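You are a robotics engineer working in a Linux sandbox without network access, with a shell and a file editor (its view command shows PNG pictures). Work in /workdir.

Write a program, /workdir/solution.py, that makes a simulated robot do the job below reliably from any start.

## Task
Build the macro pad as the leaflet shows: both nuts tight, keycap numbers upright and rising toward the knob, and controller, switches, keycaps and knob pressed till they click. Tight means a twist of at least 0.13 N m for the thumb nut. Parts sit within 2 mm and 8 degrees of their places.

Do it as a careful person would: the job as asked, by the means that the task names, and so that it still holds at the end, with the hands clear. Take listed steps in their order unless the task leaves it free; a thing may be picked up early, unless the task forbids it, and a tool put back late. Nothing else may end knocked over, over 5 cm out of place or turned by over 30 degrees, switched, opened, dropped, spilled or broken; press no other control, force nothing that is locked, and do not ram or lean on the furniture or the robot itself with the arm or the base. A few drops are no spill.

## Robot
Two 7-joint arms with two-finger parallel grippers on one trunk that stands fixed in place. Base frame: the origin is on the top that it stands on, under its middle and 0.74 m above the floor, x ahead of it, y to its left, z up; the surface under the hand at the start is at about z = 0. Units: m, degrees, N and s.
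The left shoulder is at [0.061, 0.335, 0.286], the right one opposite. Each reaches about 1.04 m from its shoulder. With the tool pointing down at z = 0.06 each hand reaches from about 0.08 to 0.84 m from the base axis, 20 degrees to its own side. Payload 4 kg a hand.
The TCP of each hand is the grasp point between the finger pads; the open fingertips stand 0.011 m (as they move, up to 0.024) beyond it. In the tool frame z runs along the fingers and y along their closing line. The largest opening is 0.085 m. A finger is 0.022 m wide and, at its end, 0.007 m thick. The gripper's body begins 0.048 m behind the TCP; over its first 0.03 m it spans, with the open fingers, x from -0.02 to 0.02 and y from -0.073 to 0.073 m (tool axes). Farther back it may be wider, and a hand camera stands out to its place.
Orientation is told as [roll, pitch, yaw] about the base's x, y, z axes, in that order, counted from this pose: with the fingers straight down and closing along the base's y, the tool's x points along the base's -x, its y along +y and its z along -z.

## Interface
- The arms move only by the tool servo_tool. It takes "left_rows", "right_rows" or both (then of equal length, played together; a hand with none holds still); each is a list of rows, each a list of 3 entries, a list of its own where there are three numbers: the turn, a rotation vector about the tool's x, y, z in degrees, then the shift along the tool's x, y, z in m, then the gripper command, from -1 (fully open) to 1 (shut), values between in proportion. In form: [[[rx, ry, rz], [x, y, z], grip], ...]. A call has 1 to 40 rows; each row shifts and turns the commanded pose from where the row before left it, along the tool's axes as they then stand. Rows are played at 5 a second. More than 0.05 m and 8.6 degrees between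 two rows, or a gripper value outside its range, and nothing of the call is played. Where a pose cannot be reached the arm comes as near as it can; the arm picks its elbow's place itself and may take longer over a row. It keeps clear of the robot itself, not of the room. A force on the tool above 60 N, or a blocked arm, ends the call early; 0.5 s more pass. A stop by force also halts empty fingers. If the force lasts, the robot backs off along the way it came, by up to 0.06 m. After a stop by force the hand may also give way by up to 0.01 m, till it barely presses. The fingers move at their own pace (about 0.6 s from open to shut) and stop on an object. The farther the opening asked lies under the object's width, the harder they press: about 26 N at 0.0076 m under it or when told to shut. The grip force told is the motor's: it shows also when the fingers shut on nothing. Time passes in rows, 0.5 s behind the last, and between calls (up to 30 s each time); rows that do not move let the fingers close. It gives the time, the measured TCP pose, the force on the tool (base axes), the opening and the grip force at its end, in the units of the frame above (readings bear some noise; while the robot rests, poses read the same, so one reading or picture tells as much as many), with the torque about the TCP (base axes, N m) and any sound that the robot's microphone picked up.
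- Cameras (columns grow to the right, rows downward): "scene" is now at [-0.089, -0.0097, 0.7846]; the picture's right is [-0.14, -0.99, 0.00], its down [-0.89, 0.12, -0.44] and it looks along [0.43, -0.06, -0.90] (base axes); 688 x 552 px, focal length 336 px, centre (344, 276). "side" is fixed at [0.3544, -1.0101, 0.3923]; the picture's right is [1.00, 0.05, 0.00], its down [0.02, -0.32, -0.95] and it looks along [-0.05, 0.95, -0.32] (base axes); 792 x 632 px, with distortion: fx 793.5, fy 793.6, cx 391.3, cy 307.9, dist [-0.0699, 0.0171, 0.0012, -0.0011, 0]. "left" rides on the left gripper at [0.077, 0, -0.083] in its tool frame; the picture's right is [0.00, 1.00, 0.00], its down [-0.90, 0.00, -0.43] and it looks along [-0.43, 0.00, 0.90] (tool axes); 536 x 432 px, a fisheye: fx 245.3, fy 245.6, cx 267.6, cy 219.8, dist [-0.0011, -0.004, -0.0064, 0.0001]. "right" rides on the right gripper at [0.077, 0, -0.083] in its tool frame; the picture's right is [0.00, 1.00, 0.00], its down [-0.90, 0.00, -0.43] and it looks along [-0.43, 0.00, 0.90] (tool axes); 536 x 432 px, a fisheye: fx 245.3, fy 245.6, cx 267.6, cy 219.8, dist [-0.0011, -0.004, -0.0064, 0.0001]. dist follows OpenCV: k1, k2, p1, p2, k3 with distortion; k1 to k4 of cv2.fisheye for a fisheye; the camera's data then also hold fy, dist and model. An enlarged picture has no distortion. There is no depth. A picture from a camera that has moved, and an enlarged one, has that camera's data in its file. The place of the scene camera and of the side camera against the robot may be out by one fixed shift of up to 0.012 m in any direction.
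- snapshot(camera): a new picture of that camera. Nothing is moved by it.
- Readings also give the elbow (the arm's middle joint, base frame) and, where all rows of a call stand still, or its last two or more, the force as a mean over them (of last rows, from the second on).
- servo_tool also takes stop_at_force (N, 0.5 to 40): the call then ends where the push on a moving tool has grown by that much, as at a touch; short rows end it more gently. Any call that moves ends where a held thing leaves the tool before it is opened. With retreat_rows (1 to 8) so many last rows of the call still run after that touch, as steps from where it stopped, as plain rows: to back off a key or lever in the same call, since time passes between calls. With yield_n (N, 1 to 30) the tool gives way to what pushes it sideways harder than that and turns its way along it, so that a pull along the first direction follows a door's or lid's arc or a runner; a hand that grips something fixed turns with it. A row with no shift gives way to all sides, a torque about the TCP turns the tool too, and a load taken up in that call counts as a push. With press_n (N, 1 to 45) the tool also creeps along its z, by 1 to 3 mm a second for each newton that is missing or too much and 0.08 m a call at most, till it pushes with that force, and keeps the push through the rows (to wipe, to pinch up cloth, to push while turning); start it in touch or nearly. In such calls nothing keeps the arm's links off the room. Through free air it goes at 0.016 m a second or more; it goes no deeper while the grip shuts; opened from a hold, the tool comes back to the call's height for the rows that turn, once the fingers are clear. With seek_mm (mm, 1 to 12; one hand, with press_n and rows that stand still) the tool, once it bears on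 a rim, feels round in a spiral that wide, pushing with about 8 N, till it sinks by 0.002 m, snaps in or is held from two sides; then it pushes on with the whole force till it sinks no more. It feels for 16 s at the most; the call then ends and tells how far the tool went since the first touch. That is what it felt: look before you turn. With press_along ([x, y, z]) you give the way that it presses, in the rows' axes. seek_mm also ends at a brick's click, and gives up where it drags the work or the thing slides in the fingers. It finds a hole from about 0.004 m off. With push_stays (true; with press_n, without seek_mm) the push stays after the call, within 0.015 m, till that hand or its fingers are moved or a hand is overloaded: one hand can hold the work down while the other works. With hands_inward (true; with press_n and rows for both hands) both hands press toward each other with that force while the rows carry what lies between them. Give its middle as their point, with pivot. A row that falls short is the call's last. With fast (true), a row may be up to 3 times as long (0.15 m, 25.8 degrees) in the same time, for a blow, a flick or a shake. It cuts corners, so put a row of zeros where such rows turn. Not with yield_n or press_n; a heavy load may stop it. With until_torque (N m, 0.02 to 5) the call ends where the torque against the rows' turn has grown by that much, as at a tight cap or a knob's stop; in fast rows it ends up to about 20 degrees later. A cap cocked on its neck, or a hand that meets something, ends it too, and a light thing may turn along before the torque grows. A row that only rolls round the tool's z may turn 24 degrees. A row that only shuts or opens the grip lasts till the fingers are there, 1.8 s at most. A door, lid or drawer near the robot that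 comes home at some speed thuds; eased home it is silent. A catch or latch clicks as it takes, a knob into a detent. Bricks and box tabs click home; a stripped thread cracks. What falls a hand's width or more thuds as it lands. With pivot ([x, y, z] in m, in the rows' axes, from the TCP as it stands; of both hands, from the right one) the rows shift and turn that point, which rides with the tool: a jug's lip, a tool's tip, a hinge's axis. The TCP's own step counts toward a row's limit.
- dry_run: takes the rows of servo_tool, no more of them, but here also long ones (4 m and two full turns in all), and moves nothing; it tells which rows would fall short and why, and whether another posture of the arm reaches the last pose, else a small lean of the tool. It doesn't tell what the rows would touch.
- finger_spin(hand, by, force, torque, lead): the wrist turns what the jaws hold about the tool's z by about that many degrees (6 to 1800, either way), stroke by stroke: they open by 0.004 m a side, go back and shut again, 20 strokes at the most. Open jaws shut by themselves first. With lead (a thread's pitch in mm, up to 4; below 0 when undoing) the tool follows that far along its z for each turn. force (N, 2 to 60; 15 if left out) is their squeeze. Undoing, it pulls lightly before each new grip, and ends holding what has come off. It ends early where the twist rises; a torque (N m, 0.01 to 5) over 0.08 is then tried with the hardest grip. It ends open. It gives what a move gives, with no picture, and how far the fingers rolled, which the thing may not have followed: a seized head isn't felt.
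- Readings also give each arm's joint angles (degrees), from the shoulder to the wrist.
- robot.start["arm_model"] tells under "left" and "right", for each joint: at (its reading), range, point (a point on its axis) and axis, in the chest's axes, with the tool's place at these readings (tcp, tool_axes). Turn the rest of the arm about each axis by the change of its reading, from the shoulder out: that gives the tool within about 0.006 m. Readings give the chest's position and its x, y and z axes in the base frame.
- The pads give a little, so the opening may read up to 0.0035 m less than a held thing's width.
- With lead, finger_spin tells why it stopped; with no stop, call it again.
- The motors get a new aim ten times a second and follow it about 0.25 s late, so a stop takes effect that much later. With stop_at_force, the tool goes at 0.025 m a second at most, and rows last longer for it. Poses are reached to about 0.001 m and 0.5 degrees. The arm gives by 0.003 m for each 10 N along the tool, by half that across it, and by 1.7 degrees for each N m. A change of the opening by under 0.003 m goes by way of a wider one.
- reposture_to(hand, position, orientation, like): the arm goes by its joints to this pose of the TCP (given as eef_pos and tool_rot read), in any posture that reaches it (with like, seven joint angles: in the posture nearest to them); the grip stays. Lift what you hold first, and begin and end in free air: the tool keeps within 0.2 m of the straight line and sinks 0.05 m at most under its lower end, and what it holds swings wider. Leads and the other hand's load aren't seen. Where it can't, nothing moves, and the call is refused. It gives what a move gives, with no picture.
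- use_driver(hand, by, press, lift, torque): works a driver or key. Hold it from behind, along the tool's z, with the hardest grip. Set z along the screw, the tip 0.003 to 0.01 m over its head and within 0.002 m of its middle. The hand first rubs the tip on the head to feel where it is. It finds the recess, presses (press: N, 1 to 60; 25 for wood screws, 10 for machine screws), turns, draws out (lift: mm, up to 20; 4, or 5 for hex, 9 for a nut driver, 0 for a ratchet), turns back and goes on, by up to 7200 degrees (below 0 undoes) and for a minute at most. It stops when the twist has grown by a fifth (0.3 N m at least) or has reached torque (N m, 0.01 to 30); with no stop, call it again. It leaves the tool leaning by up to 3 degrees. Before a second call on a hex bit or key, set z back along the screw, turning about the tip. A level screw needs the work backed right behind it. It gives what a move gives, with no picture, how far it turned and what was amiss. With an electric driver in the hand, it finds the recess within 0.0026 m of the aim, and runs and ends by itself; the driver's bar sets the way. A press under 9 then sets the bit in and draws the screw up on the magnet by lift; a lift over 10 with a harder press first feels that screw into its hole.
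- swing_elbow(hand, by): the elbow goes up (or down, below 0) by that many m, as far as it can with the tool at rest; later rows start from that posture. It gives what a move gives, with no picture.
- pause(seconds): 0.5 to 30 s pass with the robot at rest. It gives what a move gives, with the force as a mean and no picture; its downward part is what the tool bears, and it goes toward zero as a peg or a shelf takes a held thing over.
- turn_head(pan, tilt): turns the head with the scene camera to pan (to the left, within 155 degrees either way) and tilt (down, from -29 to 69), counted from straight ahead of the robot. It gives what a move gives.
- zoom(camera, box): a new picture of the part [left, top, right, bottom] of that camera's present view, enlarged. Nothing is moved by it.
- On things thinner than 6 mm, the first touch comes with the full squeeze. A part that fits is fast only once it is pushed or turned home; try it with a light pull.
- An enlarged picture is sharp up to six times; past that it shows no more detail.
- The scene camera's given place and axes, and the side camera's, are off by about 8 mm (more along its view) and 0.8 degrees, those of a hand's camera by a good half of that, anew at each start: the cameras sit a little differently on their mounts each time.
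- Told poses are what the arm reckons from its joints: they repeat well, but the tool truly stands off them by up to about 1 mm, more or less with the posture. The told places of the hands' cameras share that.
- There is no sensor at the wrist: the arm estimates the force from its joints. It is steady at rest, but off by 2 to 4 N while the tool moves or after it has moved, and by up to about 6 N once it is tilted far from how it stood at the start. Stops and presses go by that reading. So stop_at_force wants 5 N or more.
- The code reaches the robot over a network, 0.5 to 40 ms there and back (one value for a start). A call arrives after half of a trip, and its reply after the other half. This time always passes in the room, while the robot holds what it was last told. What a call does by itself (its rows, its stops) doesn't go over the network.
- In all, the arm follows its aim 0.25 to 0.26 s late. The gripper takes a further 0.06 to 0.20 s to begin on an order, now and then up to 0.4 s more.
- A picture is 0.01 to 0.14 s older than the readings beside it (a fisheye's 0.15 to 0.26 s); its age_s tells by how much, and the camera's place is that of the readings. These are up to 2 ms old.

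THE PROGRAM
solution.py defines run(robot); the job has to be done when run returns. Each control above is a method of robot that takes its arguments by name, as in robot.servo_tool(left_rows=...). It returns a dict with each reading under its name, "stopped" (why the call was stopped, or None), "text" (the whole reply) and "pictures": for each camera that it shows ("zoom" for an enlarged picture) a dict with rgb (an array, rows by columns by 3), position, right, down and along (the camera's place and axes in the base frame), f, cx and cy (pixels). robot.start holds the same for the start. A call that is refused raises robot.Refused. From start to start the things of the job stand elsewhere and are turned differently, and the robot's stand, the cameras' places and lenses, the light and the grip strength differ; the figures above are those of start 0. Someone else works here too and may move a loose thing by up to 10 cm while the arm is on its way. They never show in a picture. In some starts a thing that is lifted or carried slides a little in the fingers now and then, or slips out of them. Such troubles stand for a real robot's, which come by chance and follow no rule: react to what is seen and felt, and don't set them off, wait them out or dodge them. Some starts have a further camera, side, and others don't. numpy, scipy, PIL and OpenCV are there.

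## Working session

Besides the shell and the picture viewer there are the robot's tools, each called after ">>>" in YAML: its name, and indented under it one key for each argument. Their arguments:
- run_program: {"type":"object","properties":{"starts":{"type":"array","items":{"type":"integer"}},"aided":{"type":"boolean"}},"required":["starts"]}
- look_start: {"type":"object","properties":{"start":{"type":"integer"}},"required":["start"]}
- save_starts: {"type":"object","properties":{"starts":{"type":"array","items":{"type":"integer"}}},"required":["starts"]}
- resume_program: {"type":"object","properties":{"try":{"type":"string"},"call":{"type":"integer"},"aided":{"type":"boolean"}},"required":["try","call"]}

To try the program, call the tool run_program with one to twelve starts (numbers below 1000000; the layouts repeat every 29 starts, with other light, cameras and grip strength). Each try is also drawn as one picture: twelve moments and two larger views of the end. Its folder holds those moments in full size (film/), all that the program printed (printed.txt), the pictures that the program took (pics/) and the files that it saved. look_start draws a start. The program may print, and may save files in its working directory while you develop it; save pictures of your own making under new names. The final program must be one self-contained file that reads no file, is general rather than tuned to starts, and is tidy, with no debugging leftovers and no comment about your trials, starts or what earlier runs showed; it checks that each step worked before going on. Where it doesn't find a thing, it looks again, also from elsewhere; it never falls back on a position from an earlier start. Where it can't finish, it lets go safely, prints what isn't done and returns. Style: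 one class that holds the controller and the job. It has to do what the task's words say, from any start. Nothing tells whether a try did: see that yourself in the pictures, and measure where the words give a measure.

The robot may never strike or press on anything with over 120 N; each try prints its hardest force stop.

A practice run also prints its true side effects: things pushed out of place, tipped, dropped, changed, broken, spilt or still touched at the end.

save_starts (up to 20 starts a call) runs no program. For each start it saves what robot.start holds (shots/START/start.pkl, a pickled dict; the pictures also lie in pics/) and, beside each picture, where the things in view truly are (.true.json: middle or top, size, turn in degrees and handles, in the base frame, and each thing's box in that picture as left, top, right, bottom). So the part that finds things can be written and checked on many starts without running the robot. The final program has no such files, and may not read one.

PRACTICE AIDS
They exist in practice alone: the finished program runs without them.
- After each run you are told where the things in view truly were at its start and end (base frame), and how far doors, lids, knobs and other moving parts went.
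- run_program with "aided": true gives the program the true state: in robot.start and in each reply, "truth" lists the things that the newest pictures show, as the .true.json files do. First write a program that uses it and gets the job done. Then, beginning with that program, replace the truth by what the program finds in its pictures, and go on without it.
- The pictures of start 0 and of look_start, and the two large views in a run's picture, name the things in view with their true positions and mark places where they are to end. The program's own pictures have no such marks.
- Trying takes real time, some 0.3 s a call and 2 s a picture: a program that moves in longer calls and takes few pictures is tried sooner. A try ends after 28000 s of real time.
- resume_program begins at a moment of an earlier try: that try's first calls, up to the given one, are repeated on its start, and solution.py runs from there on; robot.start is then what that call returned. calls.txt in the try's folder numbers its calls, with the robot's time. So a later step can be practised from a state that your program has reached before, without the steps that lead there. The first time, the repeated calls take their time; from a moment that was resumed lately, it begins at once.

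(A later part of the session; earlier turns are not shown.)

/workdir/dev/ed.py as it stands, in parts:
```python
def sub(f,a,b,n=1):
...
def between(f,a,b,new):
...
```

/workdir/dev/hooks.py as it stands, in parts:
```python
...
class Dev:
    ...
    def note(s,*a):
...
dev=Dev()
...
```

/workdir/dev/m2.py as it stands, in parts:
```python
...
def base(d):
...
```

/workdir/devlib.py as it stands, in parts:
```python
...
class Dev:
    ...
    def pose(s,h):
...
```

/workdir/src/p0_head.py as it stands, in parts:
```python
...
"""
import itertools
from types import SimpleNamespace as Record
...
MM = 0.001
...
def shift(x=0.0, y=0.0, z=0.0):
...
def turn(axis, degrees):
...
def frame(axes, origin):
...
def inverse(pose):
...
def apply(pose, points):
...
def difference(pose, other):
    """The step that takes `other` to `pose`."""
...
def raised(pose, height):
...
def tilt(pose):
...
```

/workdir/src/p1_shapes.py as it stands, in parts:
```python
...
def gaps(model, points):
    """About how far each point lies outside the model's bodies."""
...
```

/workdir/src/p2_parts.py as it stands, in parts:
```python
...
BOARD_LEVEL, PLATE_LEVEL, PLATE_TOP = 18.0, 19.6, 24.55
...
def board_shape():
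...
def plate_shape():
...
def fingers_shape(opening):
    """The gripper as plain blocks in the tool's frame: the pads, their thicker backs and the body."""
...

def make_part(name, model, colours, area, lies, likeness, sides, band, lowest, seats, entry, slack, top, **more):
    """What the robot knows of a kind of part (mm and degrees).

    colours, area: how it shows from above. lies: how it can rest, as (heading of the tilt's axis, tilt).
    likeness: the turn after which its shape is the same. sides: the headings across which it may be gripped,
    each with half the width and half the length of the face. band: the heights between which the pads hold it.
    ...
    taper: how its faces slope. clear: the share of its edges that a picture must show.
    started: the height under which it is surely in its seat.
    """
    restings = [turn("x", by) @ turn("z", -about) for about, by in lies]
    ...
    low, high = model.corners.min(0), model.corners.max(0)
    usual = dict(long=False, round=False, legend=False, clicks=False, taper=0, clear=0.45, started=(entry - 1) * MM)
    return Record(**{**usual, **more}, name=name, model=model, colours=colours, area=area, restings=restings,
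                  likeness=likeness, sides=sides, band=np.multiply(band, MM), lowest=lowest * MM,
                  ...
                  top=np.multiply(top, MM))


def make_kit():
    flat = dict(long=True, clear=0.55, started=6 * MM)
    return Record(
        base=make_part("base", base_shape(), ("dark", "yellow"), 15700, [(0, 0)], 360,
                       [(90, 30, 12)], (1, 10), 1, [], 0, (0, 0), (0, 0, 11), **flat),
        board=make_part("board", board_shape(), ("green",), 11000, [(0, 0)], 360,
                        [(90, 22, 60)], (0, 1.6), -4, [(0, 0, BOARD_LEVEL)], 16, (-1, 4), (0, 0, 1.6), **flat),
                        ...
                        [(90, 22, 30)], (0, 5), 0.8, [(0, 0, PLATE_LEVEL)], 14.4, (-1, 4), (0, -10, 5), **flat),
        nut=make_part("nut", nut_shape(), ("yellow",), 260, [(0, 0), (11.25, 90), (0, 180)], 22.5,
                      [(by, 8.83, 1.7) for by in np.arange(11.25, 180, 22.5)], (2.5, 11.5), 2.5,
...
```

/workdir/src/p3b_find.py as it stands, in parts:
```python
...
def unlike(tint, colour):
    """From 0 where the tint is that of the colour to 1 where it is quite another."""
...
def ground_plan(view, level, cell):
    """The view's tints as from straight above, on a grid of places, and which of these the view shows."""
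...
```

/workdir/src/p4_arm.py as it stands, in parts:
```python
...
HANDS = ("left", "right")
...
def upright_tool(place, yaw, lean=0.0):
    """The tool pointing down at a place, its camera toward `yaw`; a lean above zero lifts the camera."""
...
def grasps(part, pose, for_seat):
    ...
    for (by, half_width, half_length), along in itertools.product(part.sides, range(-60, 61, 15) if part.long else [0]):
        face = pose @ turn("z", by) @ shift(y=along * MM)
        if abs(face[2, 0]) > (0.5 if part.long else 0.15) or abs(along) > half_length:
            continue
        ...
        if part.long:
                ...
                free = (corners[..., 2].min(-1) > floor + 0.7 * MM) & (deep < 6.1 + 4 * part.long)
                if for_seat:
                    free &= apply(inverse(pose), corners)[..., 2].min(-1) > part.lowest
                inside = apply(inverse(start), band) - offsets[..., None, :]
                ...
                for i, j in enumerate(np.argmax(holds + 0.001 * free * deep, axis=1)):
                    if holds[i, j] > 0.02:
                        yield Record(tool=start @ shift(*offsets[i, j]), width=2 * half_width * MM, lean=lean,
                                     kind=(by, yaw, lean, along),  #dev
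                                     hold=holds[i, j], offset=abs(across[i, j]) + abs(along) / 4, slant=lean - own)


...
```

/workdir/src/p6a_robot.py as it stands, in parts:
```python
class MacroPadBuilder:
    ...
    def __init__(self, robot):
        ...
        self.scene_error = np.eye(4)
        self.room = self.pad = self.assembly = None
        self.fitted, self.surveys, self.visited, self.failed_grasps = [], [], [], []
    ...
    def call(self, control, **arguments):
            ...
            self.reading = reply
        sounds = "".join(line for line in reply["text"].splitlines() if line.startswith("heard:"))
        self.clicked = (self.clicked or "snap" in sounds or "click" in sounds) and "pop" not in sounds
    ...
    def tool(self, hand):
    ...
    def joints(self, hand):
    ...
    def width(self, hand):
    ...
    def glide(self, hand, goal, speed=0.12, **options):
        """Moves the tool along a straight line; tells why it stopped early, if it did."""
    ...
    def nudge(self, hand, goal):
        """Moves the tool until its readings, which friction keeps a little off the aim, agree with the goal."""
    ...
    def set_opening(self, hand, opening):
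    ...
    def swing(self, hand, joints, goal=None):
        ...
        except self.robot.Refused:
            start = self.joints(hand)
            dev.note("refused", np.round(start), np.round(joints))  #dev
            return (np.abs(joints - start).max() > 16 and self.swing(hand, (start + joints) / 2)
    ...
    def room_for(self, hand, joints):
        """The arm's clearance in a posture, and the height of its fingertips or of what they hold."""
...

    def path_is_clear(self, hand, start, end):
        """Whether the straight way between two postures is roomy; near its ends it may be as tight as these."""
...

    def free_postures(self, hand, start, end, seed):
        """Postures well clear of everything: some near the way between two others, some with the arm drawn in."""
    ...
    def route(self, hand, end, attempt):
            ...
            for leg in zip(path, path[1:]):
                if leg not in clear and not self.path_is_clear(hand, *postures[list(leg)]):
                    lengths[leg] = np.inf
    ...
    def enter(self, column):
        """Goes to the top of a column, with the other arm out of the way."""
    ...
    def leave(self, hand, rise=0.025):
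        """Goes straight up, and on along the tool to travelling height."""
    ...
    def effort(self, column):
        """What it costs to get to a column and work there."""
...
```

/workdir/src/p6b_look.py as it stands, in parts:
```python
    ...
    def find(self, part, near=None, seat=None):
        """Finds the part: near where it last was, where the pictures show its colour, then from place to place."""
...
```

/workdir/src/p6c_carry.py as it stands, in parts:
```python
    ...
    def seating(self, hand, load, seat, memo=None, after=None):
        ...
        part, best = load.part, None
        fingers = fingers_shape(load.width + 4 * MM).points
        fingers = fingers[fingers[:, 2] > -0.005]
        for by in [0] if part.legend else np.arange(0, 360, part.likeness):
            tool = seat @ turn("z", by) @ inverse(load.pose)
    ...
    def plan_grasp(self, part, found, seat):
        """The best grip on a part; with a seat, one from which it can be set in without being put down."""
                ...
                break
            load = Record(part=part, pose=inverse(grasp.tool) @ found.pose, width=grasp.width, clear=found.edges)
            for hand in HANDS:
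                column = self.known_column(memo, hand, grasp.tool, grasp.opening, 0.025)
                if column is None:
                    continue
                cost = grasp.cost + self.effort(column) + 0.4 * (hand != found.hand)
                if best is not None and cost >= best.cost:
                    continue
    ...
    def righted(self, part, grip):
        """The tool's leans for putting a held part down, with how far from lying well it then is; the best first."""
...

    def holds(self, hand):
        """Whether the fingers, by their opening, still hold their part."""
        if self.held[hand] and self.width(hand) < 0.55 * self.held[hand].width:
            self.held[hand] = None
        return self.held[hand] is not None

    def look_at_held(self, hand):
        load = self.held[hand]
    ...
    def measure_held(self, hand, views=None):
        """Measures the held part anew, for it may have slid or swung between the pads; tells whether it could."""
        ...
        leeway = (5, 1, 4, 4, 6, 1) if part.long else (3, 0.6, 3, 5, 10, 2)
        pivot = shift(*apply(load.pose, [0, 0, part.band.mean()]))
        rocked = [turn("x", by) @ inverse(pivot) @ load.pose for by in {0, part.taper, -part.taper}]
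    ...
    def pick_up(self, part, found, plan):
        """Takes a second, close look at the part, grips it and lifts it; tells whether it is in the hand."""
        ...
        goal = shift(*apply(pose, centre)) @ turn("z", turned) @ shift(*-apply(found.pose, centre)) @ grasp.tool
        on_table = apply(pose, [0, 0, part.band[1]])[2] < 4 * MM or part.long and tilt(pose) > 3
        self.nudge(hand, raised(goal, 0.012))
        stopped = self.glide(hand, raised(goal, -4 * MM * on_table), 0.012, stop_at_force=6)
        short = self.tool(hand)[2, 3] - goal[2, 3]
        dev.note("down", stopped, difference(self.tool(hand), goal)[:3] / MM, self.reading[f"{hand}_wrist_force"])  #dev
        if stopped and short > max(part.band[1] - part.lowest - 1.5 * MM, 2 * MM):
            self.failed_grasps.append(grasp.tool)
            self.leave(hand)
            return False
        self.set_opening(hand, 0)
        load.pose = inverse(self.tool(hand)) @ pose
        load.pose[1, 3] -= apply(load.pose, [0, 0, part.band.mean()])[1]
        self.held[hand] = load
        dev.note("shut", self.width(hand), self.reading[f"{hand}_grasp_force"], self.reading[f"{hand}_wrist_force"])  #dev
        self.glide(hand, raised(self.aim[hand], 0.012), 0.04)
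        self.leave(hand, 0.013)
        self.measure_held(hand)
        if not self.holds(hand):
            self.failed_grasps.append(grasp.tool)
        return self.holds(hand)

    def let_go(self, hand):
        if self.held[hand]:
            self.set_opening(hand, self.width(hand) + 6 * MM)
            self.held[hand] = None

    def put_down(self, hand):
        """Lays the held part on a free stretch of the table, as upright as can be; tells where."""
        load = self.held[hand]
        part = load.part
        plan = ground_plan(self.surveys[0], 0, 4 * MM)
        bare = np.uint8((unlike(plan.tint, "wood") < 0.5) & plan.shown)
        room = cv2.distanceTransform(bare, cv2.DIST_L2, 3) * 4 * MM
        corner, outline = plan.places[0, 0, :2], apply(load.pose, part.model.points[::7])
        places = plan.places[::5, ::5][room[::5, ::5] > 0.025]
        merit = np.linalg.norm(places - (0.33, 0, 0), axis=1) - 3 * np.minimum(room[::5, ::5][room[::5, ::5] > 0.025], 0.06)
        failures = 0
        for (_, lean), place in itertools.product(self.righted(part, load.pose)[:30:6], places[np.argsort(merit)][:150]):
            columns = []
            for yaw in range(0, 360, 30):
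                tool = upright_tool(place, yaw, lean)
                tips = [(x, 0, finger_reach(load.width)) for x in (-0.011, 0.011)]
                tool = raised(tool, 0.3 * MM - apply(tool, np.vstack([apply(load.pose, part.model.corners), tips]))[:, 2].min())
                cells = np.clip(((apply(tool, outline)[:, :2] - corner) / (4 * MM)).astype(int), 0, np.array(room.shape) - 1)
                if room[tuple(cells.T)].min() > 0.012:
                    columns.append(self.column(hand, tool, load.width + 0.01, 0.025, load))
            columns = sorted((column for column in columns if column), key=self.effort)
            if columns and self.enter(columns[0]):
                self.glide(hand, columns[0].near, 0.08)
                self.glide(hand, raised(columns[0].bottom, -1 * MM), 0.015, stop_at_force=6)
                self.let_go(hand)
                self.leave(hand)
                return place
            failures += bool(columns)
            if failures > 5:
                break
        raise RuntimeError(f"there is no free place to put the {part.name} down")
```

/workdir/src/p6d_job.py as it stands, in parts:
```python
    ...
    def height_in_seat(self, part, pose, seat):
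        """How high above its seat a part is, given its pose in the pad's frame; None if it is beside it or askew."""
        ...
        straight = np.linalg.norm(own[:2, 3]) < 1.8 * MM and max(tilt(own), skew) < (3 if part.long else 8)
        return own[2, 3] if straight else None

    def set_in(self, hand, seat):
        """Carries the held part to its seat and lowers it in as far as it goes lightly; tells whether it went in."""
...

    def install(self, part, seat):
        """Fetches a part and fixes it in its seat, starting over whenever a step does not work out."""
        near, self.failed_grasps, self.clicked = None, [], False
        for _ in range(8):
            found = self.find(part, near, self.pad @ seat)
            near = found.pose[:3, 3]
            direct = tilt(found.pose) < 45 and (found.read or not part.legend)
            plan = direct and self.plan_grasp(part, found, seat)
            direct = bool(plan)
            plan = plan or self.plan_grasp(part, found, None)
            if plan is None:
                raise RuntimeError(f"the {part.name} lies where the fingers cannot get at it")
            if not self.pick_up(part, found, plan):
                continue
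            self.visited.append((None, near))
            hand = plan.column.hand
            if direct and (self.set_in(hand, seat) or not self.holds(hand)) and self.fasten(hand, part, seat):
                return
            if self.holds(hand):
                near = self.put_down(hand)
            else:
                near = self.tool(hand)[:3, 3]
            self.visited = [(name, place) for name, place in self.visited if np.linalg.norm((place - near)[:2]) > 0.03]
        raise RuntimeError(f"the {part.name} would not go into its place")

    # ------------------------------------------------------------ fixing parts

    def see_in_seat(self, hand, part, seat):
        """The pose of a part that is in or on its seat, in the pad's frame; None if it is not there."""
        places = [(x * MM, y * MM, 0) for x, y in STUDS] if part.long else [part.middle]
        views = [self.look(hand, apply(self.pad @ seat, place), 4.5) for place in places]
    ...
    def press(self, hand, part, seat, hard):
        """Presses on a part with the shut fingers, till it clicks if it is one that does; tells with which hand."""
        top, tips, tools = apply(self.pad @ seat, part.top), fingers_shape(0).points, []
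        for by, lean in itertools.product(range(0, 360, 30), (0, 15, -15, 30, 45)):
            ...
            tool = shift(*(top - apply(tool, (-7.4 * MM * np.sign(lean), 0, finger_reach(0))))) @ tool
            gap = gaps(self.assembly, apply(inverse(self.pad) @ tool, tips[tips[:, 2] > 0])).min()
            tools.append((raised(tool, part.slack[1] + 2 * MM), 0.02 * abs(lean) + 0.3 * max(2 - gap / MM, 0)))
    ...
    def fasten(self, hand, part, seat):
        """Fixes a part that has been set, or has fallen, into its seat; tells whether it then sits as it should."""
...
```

View /tmp/m.jpg

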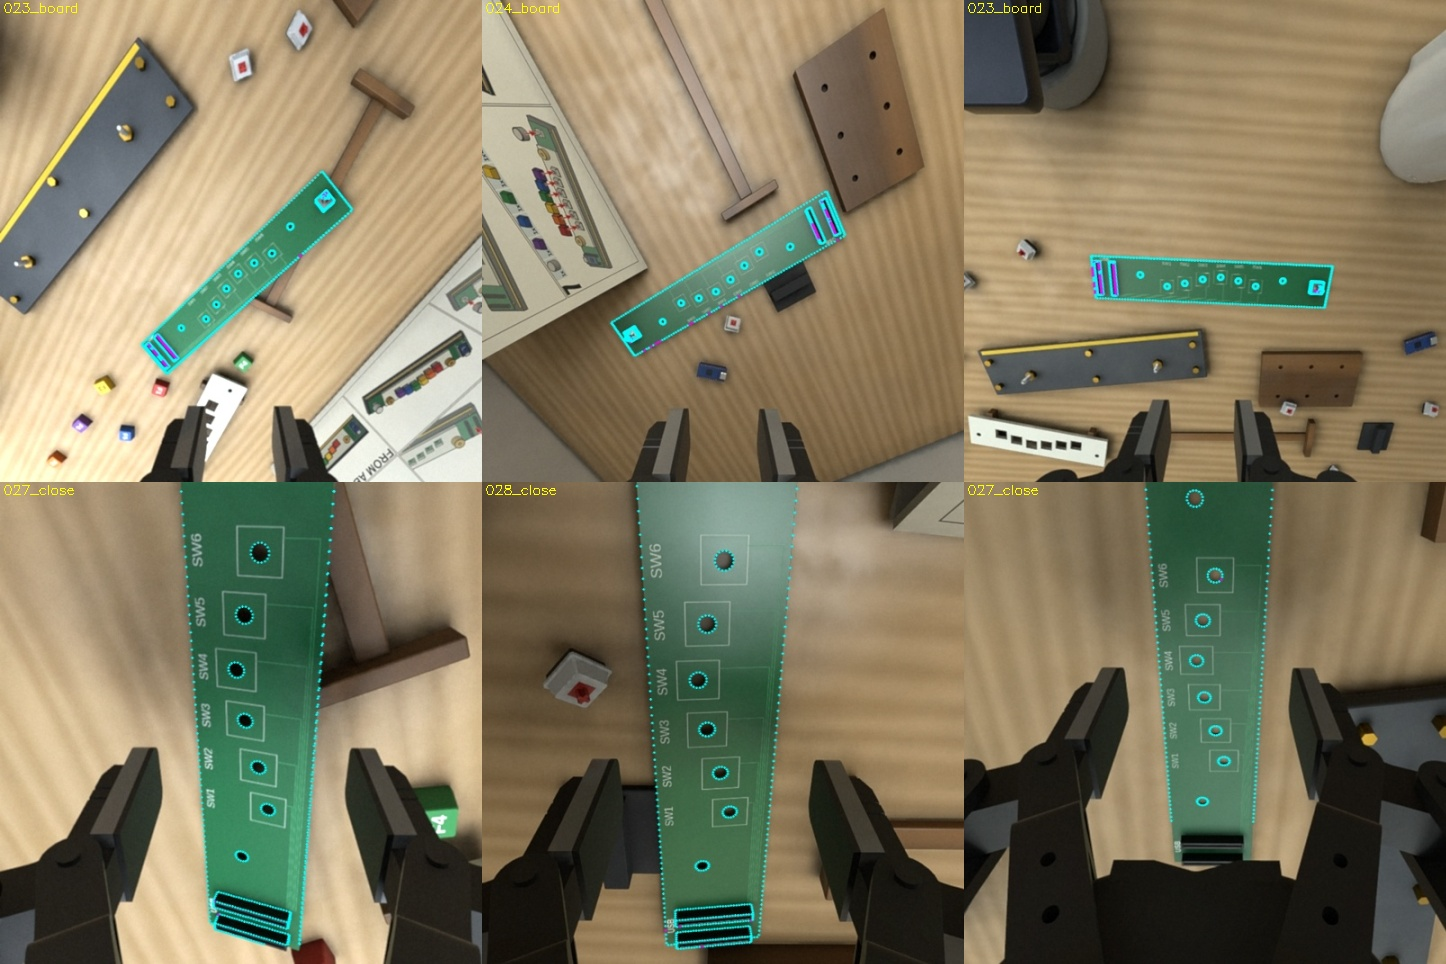

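```bash
cd /workdir && cat dev/ed.py && cat > /tmp/e1.py <<'E'
exec(open('/workdir/dev/ed.py').read())
P2,P4,A,B,C,D='src/p2_parts.py','src/p4_arm.py','src/p6a_robot.py','src/p6b_look.py','src/p6c_carry.py','src/p6d_job.py'
sub(P2,'''    started: the height under which it is surely in its seat.
''','''    started: the height under which it is surely in its seat. grip_at: the x at which it is gripped.
    slope: how far from level the line between the pads' two faces may be. firm: the least hold that will do.
''')
sub(P2,'''    usual = dict(long=False, round=False, legend=False, clicks=False, taper=0, clear=0.45, started=(entry - 1) * MM)
''','''    usual = dict(long=False, round=False, legend=False, clicks=False, taper=0, clear=0.45, started=(entry - 1) * MM,
                 slope=0.15, firm=0.02, waist=np.array([grip_at, 0, np.mean(band)]) * MM)
''')
sub(P2,"entry, slack, top, **more):","entry, slack, top,\n              grip_at=0, **more):")
between(P2,"        board=make_part(","        nut=make_part(",'''        board=make_part("board", board_shape(), ("green",), 11000, [(0, 0)], 360, [(90, 22, 60)], (0, 1.6), -4,
                        [(0, 0, BOARD_LEVEL)], 16, (-1, 4), (0, 0, 1.6), firm=0.8, **flat),
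        sockets=make_part("board", board_shape(), ("green",), 11000, [(0, 0)], 180, [(90, 17.2, 10), (0, 9.8, 10)],
                          (1.6, 6.6), 2.1, itertools.product((-37, 37), (-20, 20), [11]), 25, (0, 0), (0, 0, 1.6),
                          grip_at=-112, **flat),
        plate=make_part("plate", plate_shape(), ("grey",), 7600, [(0, 0)], 360, [(90, 22, 30)], (0, 5), 0.8,
                        [(0, 0, PLATE_LEVEL)], 14.4, (-1, 4), (0, -10, 5), slope=0.5, **flat),
''')
sub(P2,'''def make_kit():
''','''def make_kit():
    """The parts. `sockets` is the board as gripped by its end, with the places where it may lie across the base."""
''')
sub(P4,'''        face = pose @ turn("z", by) @ shift(y=along * MM)
        if abs(face[2, 0]) > (0.5 if part.long else 0.15) or abs(along) > half_length:''','''        face = pose @ shift(part.waist[0]) @ turn("z", by) @ shift(y=along * MM)
        if abs(face[2, 0]) > part.slope or abs(along) > half_length:''')
sub(P4,'''                if for_seat:
                    free''','''                if for_seat or part.long:
                    free''')
sub(P4,"if holds[i, j] > 0.02:","if holds[i, j] > part.firm:")
sub(P4,"offset=abs(across[i, j]) + abs(along) / 4, slant=lean - own)","slant=lean - own,\n                                     offset=abs(across[i, j]) + abs(along) / 4 + 200 * abs(face[2, 0]) * part.long)")
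# losing a part
sub(A,'''        sounds = "".join(''','''        for hand in HANDS:
            if self.held[hand] and ("left the tool" in (reply["stopped"] or "") or self.width(hand) < MM):
                self.held[hand], self.lost_at = None, self.tool(hand)[:3, 3]
        sounds = "".join(''')
sub(A,"self.room = self.pad = self.assembly = None","self.room = self.pad = self.assembly = self.lost_at = None")
between(A,"    def path_is_clear(","    def free_postures(",'''    def path_is_clear(self, hand, start, end, growth):
        """Whether the straight way between two postures is roomy; near its ends it may be as tight as these."""
        steps, gain = int(np.abs(end - start).max() / 5) + 3, growth * np.abs(end - start)[:4].max()
        first, last = self.room_for(hand, start) - 0.003, self.room_for(hand, end) - 0.003
        for share in sorted(np.linspace(0, 1, steps)[1:-1], key=lambda share: abs(share - 0.5)):
            needed = np.min([(0.015, 0.065), first + gain * share, last + gain * (1 - share)], 0)
            if (self.room_for(hand, start + (end - start) * share) < needed).any():
                return False
        return True

''')
sub(A,'''        start = self.joints(hand)
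        if not attempt and self.path_is_clear(hand, start, end):''','''        start, growth = self.joints(hand), 0.00015 * (2 - attempt)
        if self.path_is_clear(hand, start, end, growth):''')
sub(A,"*postures[list(leg)]):","*postures[list(leg)], growth):")
between(C,"    def holds(","    def look_at_held(",'''    def holds(self, hand):
        return self.held[hand] is not None

''')
sub(C,"pivot = shift(*apply(load.pose, [0, 0, part.band.mean()]))","pivot = shift(*apply(load.pose, part.waist))")
sub(C,"                cost = grasp.cost + self.effort(column) + 0.4 * (hand != found.hand)\n","                cost = grasp.cost + self.effort(column) + 0.4 * (hand != found.hand) + 3 * (gap < 0.5 * MM)\n")
sub(C,'''clear=found.edges)
            for hand in HANDS:''','''clear=found.edges)
            gap = gaps(self.assembly, apply(inverse(self.pad) @ grasp.tool, fingertips(grasp.opening))).min()
            for hand in HANDS:''')
sub(C,'''        fingers = fingers_shape(load.width + 4 * MM).points
        fingers = fingers[fingers[:, 2] > -0.005]
''','''        fingers = fingertips(load.width + 4 * MM)
''')
sub(D,"apply(self.pad @ seat, part.top), fingers_shape(0).points, []","apply(self.pad @ seat, part.top), fingertips(0), []")
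sub(D,"tips[tips[:, 2] > 0]","tips")
sub(P2,'''def make_part(''','''@functools.cache
def fingertips(opening):
    """Points on the fingers' ends, in the tool's frame."""
    points = fingers_shape(opening).points
    return points[points[:, 2] > -0.005]


def make_part(''')
sub('src/p0_head.py',"import itertools","import functools\nimport itertools")
between(C,"        on_table = apply(","    def let_go(",'''        self.nudge(hand, raised(goal, 0.012))
        stopped = self.glide(hand, goal, 0.012, stop_at_force=6)
        short = self.tool(hand)[2, 3] - goal[2, 3]
        dev.note("down", stopped, difference(self.tool(hand), goal)[:3] / MM, self.reading[f"{hand}_wrist_force"])  #dev
        if not stopped or short < max(part.band[1] - part.lowest - 2.5 * MM, 2 * MM):
            self.set_opening(hand, 0)
            dev.note("shut", self.width(hand), self.reading[f"{hand}_grasp_force"], self.reading[f"{hand}_wrist_force"])  #dev
            if self.width(hand) > 0.55 * grasp.width:
                load.pose = inverse(self.tool(hand)) @ pose
                load.pose[1, 3] -= apply(load.pose, part.waist)[1]
                self.held[hand] = load
                self.glide(hand, raised(self.aim[hand], 0.012), 0.04)
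            else:
                self.set_opening(hand, grasp.opening)
        if not self.holds(hand):
            self.failed_grasps.append(grasp.tool)
        self.leave(hand, 0.013 if self.holds(hand) else 0.025)
        self.measure_held(hand)
        return self.holds(hand)

''')
between(C,"    def let_go(",None,'''    def let_go(self, hand):
        if self.holds(hand):
            self.held[hand] = None
            self.set_opening(hand, self.width(hand) + 6 * MM)

    def resting_places(self, hand):
        """Columns by which the held part may be laid on a free stretch of the table, as upright as can be.

        The board, when held by its sockets, is rather laid across the base, where its edges can be gripped.
        """
        load = self.held[hand]
        part, plan = load.part, ground_plan(self.surveys[0], 0, 4 * MM)
        bare = np.uint8((unlike(plan.tint, "wood") < 0.5) & plan.shown)
        room = cv2.distanceTransform(bare, cv2.DIST_L2, 3) * 4 * MM

        def room_under(tool):
            cells = (apply(tool @ load.pose, part.model.points[::7]) - plan.places[0, 0])[:, :2] / (4 * MM)
            return room[tuple(np.clip(cells.astype(int), 0, np.array(room.shape) - 1).T)]

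        def handiest(tools):
            columns = [self.column(hand, tool, load.width + 0.01, 0.025 + 0.01 * part.long, load) for tool in tools]
            return sorted(filter(None, columns),
                          key=lambda column: self.effort(column) + 8 * np.mean(room_under(column.bottom) < 0.006))[:1]

        if part is self.kit.sockets:
            yield from handiest(self.pad @ seat @ turn("z", by) @ inverse(load.pose)
                                for seat in part.seats for by in (90, -90))
        places, spaces = plan.places[::5, ::5][room[::5, ::5] > 0.025], room[::5, ::5][room[::5, ::5] > 0.025]
        places = places[np.argsort(np.linalg.norm(places - (0.33, 0, 0), axis=1) - 3 * np.minimum(spaces, 0.06))]
        ends = np.vstack([apply(load.pose, part.model.corners), fingertips(load.width)])
        for (_, lean), place in itertools.product(self.righted(part, load.pose)[:30:6], places[:150]):
            tools = [upright_tool(place, yaw, lean) for yaw in range(0, 360, 30)]
            tools = [raised(tool, 0.3 * MM - apply(tool, ends)[:, 2].min()) for tool in tools]
            yield from handiest(tool for tool in tools if room_under(tool).min() > 0.012)

    def put_down(self, hand):
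        """Lays the held part down; tells where it then is."""
        load = self.held[hand]
        for column in itertools.islice(self.resting_places(hand), 6):
            arrived = self.enter(column)
            if not self.holds(hand):
                return self.lost_at
            if arrived:
                self.glide(hand, column.near, 0.08)
                self.glide(hand, raised(column.bottom, -1 * MM), 0.015, stop_at_force=6)
                self.let_go(hand)
                self.leave(hand)
                return apply(column.bottom @ load.pose, load.part.middle)
        raise RuntimeError(f"there is no free place to put the {load.part.name} down")
''')
between(D,"    def install(","    # ------------------------------------------------------------ fixing",'''    def install(self, part, seat):
        """Fetches a part and fixes it in its seat, starting over whenever a step does not work out."""
        near, self.failed_grasps, self.clicked = None, [], False
        for _ in range(10):
            found = self.find(part, near, self.pad @ seat)
            near, self.lost_at = apply(found.pose, part.middle), None
            direct = tilt(found.pose) < 45 and (found.read or not part.legend)
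            plan = direct and self.plan_grasp(part, found, seat)
            if part is self.kit.board and tilt(found.pose) < 45 and (not plan or len(self.failed_grasps) % 3 == 2):
                plan, direct = self.plan_grasp(self.kit.sockets, found, None), False
            direct = direct and bool(plan)
            plan = plan or self.plan_grasp(part, found, None)
            if plan is None:
                raise RuntimeError(f"the {part.name} lies where the fingers cannot get at it")
            if not self.pick_up(plan.load.part, found, plan):
                continue
            self.visited.append((None, near))
            hand = plan.column.hand
            went_in = direct and self.set_in(hand, seat)
            fell_in = self.lost_at is not None and np.linalg.norm((self.lost_at - (self.pad @ seat)[:3, 3])[:2]) < 0.035
            if (went_in or fell_in) and self.fasten(hand, part, seat):
                return
            if self.holds(hand):
                near = self.put_down(hand)
            else:
                near = (self.pad @ seat)[:3, 3] if self.lost_at is None else self.lost_at
            self.visited = [(name, place) for name, place in self.visited if np.linalg.norm((place - near)[:2]) > 0.1]
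        raise RuntimeError(f"the {part.name} would not go into its place")

''')
sub(D,"        return own[2, 3] if straight else None","        return own[2, 3] if straight and own[2, 3] > -2.5 * MM else None")
sub(D,'''            self.measure_held(hand)
            height = self.height_in_seat(part, inverse(self.pad) @ self.tool(hand) @ load.pose, seat)
''','''            self.measure_held(hand)
            height = self.height_in_seat(part, inverse(self.pad) @ self.tool(hand) @ load.pose, seat)
''')
E
python3 /tmp/e1.py && python3 build.py until=2 && python3 --version && sed -n 1,40p dev/t_path.py
```

```text
def sub(f,a,b,n=1):
    f='/workdir/'+f; s=open(f).read(); assert s.count(a)>=1,(f,a); assert n!=1 or s.count(a)==1,('many',f,a); open(f,'w').write(s.replace(a,b))
def between(f,a,b,new):
    f='/workdir/'+f; s=open(f).read(); i=s.index(a); j=s.index(b,i+1) if b else len(s); open(f,'w').write(s[:i]+new+s[j:])
1805 lines
Python 3.13.15
import sys,pickle,glob,time
sys.path.insert(0,'/workdir')
exec(open('/workdir/solution.py').read())
np.set_printoptions(precision=3,suppress=True,linewidth=170)
d=pickle.load(open('runs/019_start2/state_985.pkl','rb'))
b=MacroPadBuilder.__new__(MacroPadBuilder); vars(b).update(d); b.update_room()
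cases=[('left',PARKED,[67,64,0,37,0,79,90]),('left',PARKED,[76,65,0,31,0,84,74]),('left',PARKED,[78,59,0,45,0,77,12]),('right',[36,19,38,137,-24,30,46],[63,57,0,64,15,92,23]),('right',[36,19,38,137,-24,30,46],[35,51,0,78,-34,71,-48]),('right',[61,29,-2,113,9,41,24],[77,63,0,50,24,94,39]),('right',[61,29,-2,113,9,41,24],[76,51,0,77,8,86,11])]
for hand,s,e in cases:
    s=np.array(s,float); e=np.array(e,float)
    b.reading={f'{hand}_width':0.02,f'{hand}_joint angles':s}
    t=time.time(); r=b.route(hand,e,0); print(hand,b.room_for(hand,s),b.room_for(hand,e),skeleton(hand,e)[2][:3,3],None if r is None else np.round(r).tolist(),round(time.time()-t,2))
for f in b.furniture: print(f.corners.min(0),f.corners.max(0))
print(b.held)
for hand,s,e in cases[::3]:
    s=np.array(s,float); e=np.array(e,float)
    b.reading={f'{hand}_width':0.02,f'{hand}_joint angles':s}
    for q in np.linspace(s,e,7): print(q.round(),skeleton(hand,q)[2][:3,3],b.room_for(hand,q))
    P=np.array(list(b.free_postures(hand,s,e,0))); print(len(P),np.sort(P[:,0]).round())
```

>>> run_program:
  starts: [0,1,5,12,13,16]

```text
start 0: the program ran to its end; ended at 288 s after 234 calls; force stops 0; side effects: none; picture: runs/027_start0/film.png
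truly, at the start (base frame, m): macro pad base middle [0.133, -0.042, 0.017], turned -107.0 degrees; circuit board middle [0.299, -0.033, 0.018], turned 73.0 degrees; switch plate middle [0.359, -0.217, 0.014], turned -86.0 degrees; thumb nut middle [0.386, -0.333, 0.006], turned 161.0 degrees; thumb nut middle [0.488, -0.302, 0.006], turned -116.0 degrees; blue controller middle [0.43, 0.23, 0.006], turned 130.0 degrees; key switch middle [0.247, 0.158, 0.008], turned 179.0 degrees; key switch middle [0.056, 0.197, 0.008], turned -34.0 degrees; key switch middle [0.548, 0.287, 0.008], turned 10.0 degrees; key switch middle [0.229, 0.236, 0.02], turned 126.0 degrees; key switch middle [0.179, 0.16, 0.008], turned -19.0 degrees; key switch middle [0.219, 0.118, 0.008], turned 138.0 degrees; red keycap middle [0.287, -0.187, 0.006], turned -81.0 degrees; orange keycap middle [0.211, -0.36, 0.006], turned -110.0 degrees; yellow keycap middle [0.227, -0.217, 0.006], turned -123.0 degrees; green keycap middle [0.355, -0.106, 0.006], turned 79.0 degrees
truly, at the end (base frame, m): macro pad base middle [0.133, -0.042, 0.017], turned -107.0 degrees; circuit board middle [0.42, 0.043, 0.011], turned 90.0 degrees; switch plate middle [0.359, -0.217, 0.014], turned -86.0 degrees; thumb nut middle [0.386, -0.333, 0.006], turned 161.0 degrees; thumb nut middle [0.488, -0.302, 0.006], turned -116.0 degrees; blue controller middle [0.43, 0.23, 0.006], turned 130.0 degrees; key switch middle [0.247, 0.158, 0.008], turned 179.0 degrees; key switch middle [0.056, 0.197, 0.008], turned -34.0 degrees; key switch middle [0.548, 0.287, 0.008], turned 10.0 degrees; key switch middle [0.229, 0.236, 0.02], turned 126.0 degrees; key switch middle [0.179, 0.16, 0.008], turned -19.0 degrees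; key switch middle [0.219, 0.118, 0.008], turned 138.0 degrees; red keycap middle [0.287, -0.187, 0.006], turned -81.0 degrees; orange keycap middle [0.211, -0.36, 0.006], turned -110.0 degrees; yellow keycap middle [0.227, -0.217, 0.006], turned -123.0 degrees; green keycap middle [0.355, -0.106, 0.006], turned 79.0 degrees
Cannot go on: the board would not go into its place.
Not fitted: board, plate, nut, nut, controller, switch, switch, switch, switch, switch, switch, keycap F1, keycap F2, keycap F3, keycap F4, keycap F5, keycap F6, knob.

start 1: the program ran to its end; ended at 266 s after 231 calls; force stops 0; side effects: none; picture: runs/027_start1/film.png
truly, at the start (base frame, m): macro pad base middle [0.292, -0.004, 0.017], turned -84.0 degrees; circuit board middle [0.199, 0.134, 0.011], turned 88.0 degrees; switch plate middle [0.403, -0.092, 0.014], turned -103.0 degrees; thumb nut middle [0.282, -0.173, 0.006], turned -90.0 degrees; thumb nut middle [0.403, -0.266, 0.006], turned 112.0 degrees; blue controller middle [0.266, 0.374, 0.006], turned 22.0 degrees; key switch middle [0.435, 0.047, 0.008], turned 34.0 degrees; key switch middle [0.197, -0.128, 0.008], turned -54.0 degrees; key switch middle [0.347, 0.228, 0.02], turned -16.0 degrees; key switch middle [0.355, 0.411, 0.008], turned -17.0 degrees; key switch middle [0.165, -0.053, 0.008], turned 132.0 degrees; key switch middle [0.462, 0.307, 0.008], turned -46.0 degrees; red keycap middle [0.218, -0.22, 0.006], turned -86.0 degrees; orange keycap middle [0.275, -0.291, 0.006], turned -87.0 degrees; yellow keycap middle [0.425, -0.227, 0.006], turned -85.0 degrees; green keycap middle [0.258, -0.343, 0.006], turned 92.0 degrees
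truly, at the end (base frame, m): macro pad base middle [0.292, -0.004, 0.017], turned -84.0 degrees; circuit board middle [0.27, 0.031, 0.022], turned 6.0 degrees; switch plate middle [0.403, -0.092, 0.014], turned -103.0 degrees; thumb nut middle [0.282, -0.173, 0.006], turned -90.0 degrees; thumb nut middle [0.403, -0.266, 0.006], turned 112.0 degrees; blue controller middle [0.266, 0.374, 0.006], turned 22.0 degrees; key switch middle [0.435, 0.047, 0.008], turned 34.0 degrees; key switch middle [0.197, -0.128, 0.008], turned -54.0 degrees; key switch middle [0.347, 0.228, 0.02], turned -16.0 degrees; key switch middle [0.355, 0.411, 0.008], turned -17.0 degrees; key switch middle [0.165, -0.053, 0.008], turned 132.0 degrees; key switch middle [0.462, 0.307, 0.008], turned -46.0 degrees; red keycap middle [0.218, -0.22, 0.006], turned -86.0 degrees; orange keycap middle [0.275, -0.291, 0.006], turned -87.0 degrees; yellow keycap middle [0.425, -0.227, 0.006], turned -85.0 degrees; green keycap middle [0.258, -0.343, 0.006], turned 92.0 degrees
Cannot go on: the board would not go into its place.
Not fitted: board, plate, nut, nut, controller, switch, switch, switch, switch, switch, switch, keycap F1, keycap F2, keycap F3, keycap F4, keycap F5, keycap F6, knob.

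start 5: the program ran to its end; ended at 283 s after 231 calls; force stops 0; side effects: none; picture: runs/027_start5/film.png
truly, at the start (base frame, m): macro pad base middle [0.296, -0.065, 0.017], turned -92.0 degrees; circuit board middle [0.462, 0.265, 0.013], turned 0.0 degrees; switch plate middle [0.404, -0.137, 0.014], turned -77.0 degrees; thumb nut middle [0.193, -0.375, 0.006], turned 20.0 degrees; thumb nut middle [0.204, -0.271, 0.006], turned 117.0 degrees; blue controller middle [0.523, 0.35, 0.006], turned 48.0 degrees; key switch middle [0.123, 0.069, 0.008], turned -47.0 degrees; key switch middle [0.089, 0.115, 0.008], turned -133.0 degrees; key switch middle [0.226, 0.014, 0.008], turned 162.0 degrees; key switch middle [0.406, -0.023, 0.008], turned 170.0 degrees; key switch middle [0.473, 0.31, 0.008], turned 47.0 degrees; key switch middle [0.133, -0.057, 0.008], turned 50.0 degrees; red keycap middle [0.445, -0.277, 0.006], turned -72.0 degrees; orange keycap middle [0.363, -0.264, 0.006], turned 162.0 degrees; yellow keycap middle [0.45, -0.356, 0.006], turned -121.0 degrees; green keycap middle [0.395, -0.414, 0.006], turned -179.0 degrees
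truly, at the end (base frame, m): macro pad base middle [0.296, -0.065, 0.017], turned -92.0 degrees; circuit board middle [0.279, -0.029, 0.022], turned -2.0 degrees; switch plate middle [0.403, -0.138, 0.014], turned -77.0 degrees; thumb nut middle [0.193, -0.375, 0.006], turned 20.0 degrees; thumb nut middle [0.204, -0.271, 0.006], turned 117.0 degrees; blue controller middle [0.523, 0.35, 0.006], turned 48.0 degrees; key switch middle [0.123, 0.069, 0.008], turned -47.0 degrees; key switch middle [0.089, 0.115, 0.008], turned -133.0 degrees; key switch middle [0.226, 0.014, 0.008], turned 162.0 degrees; key switch middle [0.406, -0.023, 0.008], turned 170.0 degrees; key switch middle [0.473, 0.31, 0.008], turned 47.0 degrees; key switch middle [0.133, -0.057, 0.008], turned 50.0 degrees; red keycap middle [0.445, -0.277, 0.006], turned -72.0 degrees; orange keycap middle [0.363, -0.264, 0.006], turned 162.0 degrees; yellow keycap middle [0.45, -0.356, 0.006], turned -121.0 degrees; green keycap middle [0.395, -0.414, 0.006], turned -179.0 degrees
Cannot go on: the board would not go into its place.
Not fitted: board, plate, nut, nut, controller, switch, switch, switch, switch, switch, switch, keycap F1, keycap F2, keycap F3, keycap F4, keycap F5, keycap F6, knob.

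start 12: the program ran to its end; ended at 280 s after 238 calls; force stops 0; side effects: none; picture: runs/027_start12/film.png
truly, at the start (base frame, m): macro pad base middle [0.185, 0.079, 0.017], turned -90.0 degrees; circuit board middle [0.464, 0.441, 0.011], turned -2.0 degrees; switch plate middle [0.356, 0.056, 0.014], turned -82.0 degrees; thumb nut middle [0.302, -0.203, 0.006], turned 178.0 degrees; thumb nut middle [0.23, -0.242, 0.006], turned 69.0 degrees; blue controller middle [0.267, 0.586, 0.006], turned 11.0 degrees; key switch middle [0.14, 0.272, 0.008], turned 153.0 degrees; key switch middle [0.259, 0.242, 0.008], turned -55.0 degrees; key switch middle [0.312, 0.226, 0.008], turned 160.0 degrees; key switch middle [0.062, 0.223, 0.008], turned 89.0 degrees; key switch middle [0.185, 0.301, 0.008], turned 75.0 degrees; key switch middle [0.255, 0.165, 0.008], turned 143.0 degrees; red keycap middle [0.282, 0.022, 0.006], turned -50.0 degrees; orange keycap middle [0.273, 0.155, 0.006], turned 62.0 degrees; yellow keycap middle [0.319, -0.095, 0.006], turned -106.0 degrees; green keycap middle [0.098, 0.179, 0.006], turned 163.0 degrees
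truly, at the end (base frame, m): macro pad base middle [0.185, 0.079, 0.017], turned -90.0 degrees; circuit board middle [0.166, 0.116, 0.022], turned 180.0 degrees; switch plate middle [0.356, 0.056, 0.014], turned -82.0 degrees; thumb nut middle [0.302, -0.203, 0.006], turned 178.0 degrees; thumb nut middle [0.23, -0.242, 0.006], turned 69.0 degrees; blue controller middle [0.267, 0.586, 0.006], turned 11.0 degrees; key switch middle [0.14, 0.272, 0.008], turned 153.0 degrees; key switch middle [0.259, 0.242, 0.008], turned -55.0 degrees; key switch middle [0.312, 0.226, 0.008], turned 160.0 degrees; key switch middle [0.062, 0.223, 0.008], turned 89.0 degrees; key switch middle [0.185, 0.301, 0.008], turned 75.0 degrees; key switch middle [0.255, 0.165, 0.008], turned 143.0 degrees; red keycap middle [0.282, 0.022, 0.006], turned -50.0 degrees; orange keycap middle [0.273, 0.155, 0.006], turned 62.0 degrees; yellow keycap middle [0.319, -0.095, 0.006], turned -106.0 degrees; green keycap middle [0.098, 0.179, 0.006], turned 163.0 degrees
Cannot go on: the board would not go into its place.
Not fitted: board, plate, nut, nut, controller, switch, switch, switch, switch, switch, switch, keycap F1, keycap F2, keycap F3, keycap F4, keycap F5, keycap F6, knob.

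start 13: the program ran to its end; ended at 263 s after 214 calls; force stops 0; side effects: none; picture: runs/027_start13/film.png
truly, at the start (base frame, m): macro pad base middle [0.246, 0.064, 0.017], turned 88.0 degrees; circuit board middle [0.421, 0.305, 0.021], turned 93.0 degrees; switch plate middle [0.388, 0.01, 0.014], turned -92.0 degrees; thumb nut middle [0.48, -0.173, 0.006], turned -11.0 degrees; thumb nut middle [0.329, -0.305, 0.006], turned -60.0 degrees; blue controller middle [0.355, 0.535, 0.006], turned -78.0 degrees; key switch middle [0.183, 0.177, 0.008], turned 119.0 degrees; key switch middle [0.484, 0.342, 0.008], turned 95.0 degrees; key switch middle [0.197, 0.274, 0.008], turned 48.0 degrees; key switch middle [0.323, 0.176, 0.008], turned -117.0 degrees; key switch middle [0.186, 0.394, 0.008], turned 56.0 degrees; key switch middle [0.518, 0.419, 0.008], turned 89.0 degrees; red keycap middle [0.425, -0.15, 0.006], turned -106.0 degrees; orange keycap middle [0.162, 0.028, 0.006], turned 54.0 degrees; yellow keycap middle [0.266, -0.216, 0.006], turned -90.0 degrees; green keycap middle [0.288, -0.308, 0.006], turned 47.0 degrees
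truly, at the end (base frame, m): macro pad base middle [0.246, 0.064, 0.017], turned 88.0 degrees; circuit board middle [0.228, 0.103, 0.022], turned 179.0 degrees; switch plate middle [0.388, 0.01, 0.014], turned -92.0 degrees; thumb nut middle [0.48, -0.173, 0.006], turned -11.0 degrees; thumb nut middle [0.329, -0.305, 0.006], turned -60.0 degrees; blue controller middle [0.355, 0.535, 0.006], turned -78.0 degrees; key switch middle [0.183, 0.177, 0.008], turned 119.0 degrees; key switch middle [0.484, 0.342, 0.008], turned 95.0 degrees; key switch middle [0.197, 0.274, 0.008], turned 48.0 degrees; key switch middle [0.323, 0.176, 0.008], turned -117.0 degrees; key switch middle [0.186, 0.394, 0.008], turned 56.0 degrees; key switch middle [0.518, 0.419, 0.008], turned 89.0 degrees; red keycap middle [0.425, -0.15, 0.006], turned -106.0 degrees; orange keycap middle [0.162, 0.028, 0.006], turned 54.0 degrees; yellow keycap middle [0.266, -0.216, 0.006], turned -90.0 degrees; green keycap middle [0.288, -0.308, 0.006], turned 47.0 degrees
Cannot go on: the board would not go into its place.
Not fitted: board, plate, nut, nut, controller, switch, switch, switch, switch, switch, switch, keycap F1, keycap F2, keycap F3, keycap F4, keycap F5, keycap F6, knob.

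start 16: the program ran to its end; ended at 290 s after 223 calls; force stops 0; side effects: none; picture: runs/027_start16/film.png
truly, at the start (base frame, m): macro pad base middle [0.202, 0.21, 0.017], turned 171.0 degrees; circuit board middle [0.381, 0.343, 0.023], turned -92.0 degrees; switch plate middle [0.411, 0.036, 0.014], turned -103.0 degrees; thumb nut middle [0.438, -0.21, 0.006], turned 88.0 degrees; thumb nut middle [0.144, 0.095, 0.006], turned -19.0 degrees; blue controller middle [0.483, 0.387, 0.006], turned -169.0 degrees; key switch middle [0.2, 0.395, 0.008], turned 8.0 degrees; key switch middle [0.491, 0.314, 0.008], turned -179.0 degrees; key switch middle [0.259, 0.116, 0.008], turned -69.0 degrees; key switch middle [0.322, 0.514, 0.008], turned -135.0 degrees; key switch middle [0.142, 0.369, 0.008], turned -138.0 degrees; key switch middle [0.22, 0.286, 0.008], turned 6.0 degrees; red keycap middle [0.418, -0.131, 0.006], turned -105.0 degrees; orange keycap middle [0.293, -0.237, 0.006], turned -110.0 degrees; yellow keycap middle [0.21, -0.221, 0.006], turned -64.0 degrees; green keycap middle [0.251, -0.025, 0.006], turned -114.0 degrees
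truly, at the end (base frame, m): macro pad base middle [0.202, 0.21, 0.017], turned 171.0 degrees; circuit board middle [0.168, 0.238, 0.022], turned 81.0 degrees; switch plate middle [0.411, 0.036, 0.014], turned -103.0 degrees; thumb nut middle [0.438, -0.21, 0.006], turned 88.0 degrees; thumb nut middle [0.144, 0.095, 0.006], turned -19.0 degrees; blue controller middle [0.483, 0.387, 0.006], turned -169.0 degrees; key switch middle [0.2, 0.395, 0.008], turned 8.0 degrees; key switch middle [0.491, 0.314, 0.008], turned -179.0 degrees; key switch middle [0.259, 0.116, 0.008], turned -69.0 degrees; key switch middle [0.322, 0.514, 0.008], turned -135.0 degrees; key switch middle [0.142, 0.369, 0.008], turned -138.0 degrees; key switch middle [0.217, 0.287, 0.008], turned 6.0 degrees; red keycap middle [0.418, -0.131, 0.006], turned -105.0 degrees; orange keycap middle [0.293, -0.237, 0.006], turned -110.0 degrees; yellow keycap middle [0.21, -0.221, 0.006], turned -64.0 degrees; green keycap middle [0.251, -0.025, 0.006], turned -114.0 degrees
Cannot go on: the board would not go into its place.
Not fitted: board, plate, nut, nut, controller, switch, switch, switch, switch, switch, switch, keycap F1, keycap F2, keycap F3, keycap F4, keycap F5, keycap F6, knob.
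```

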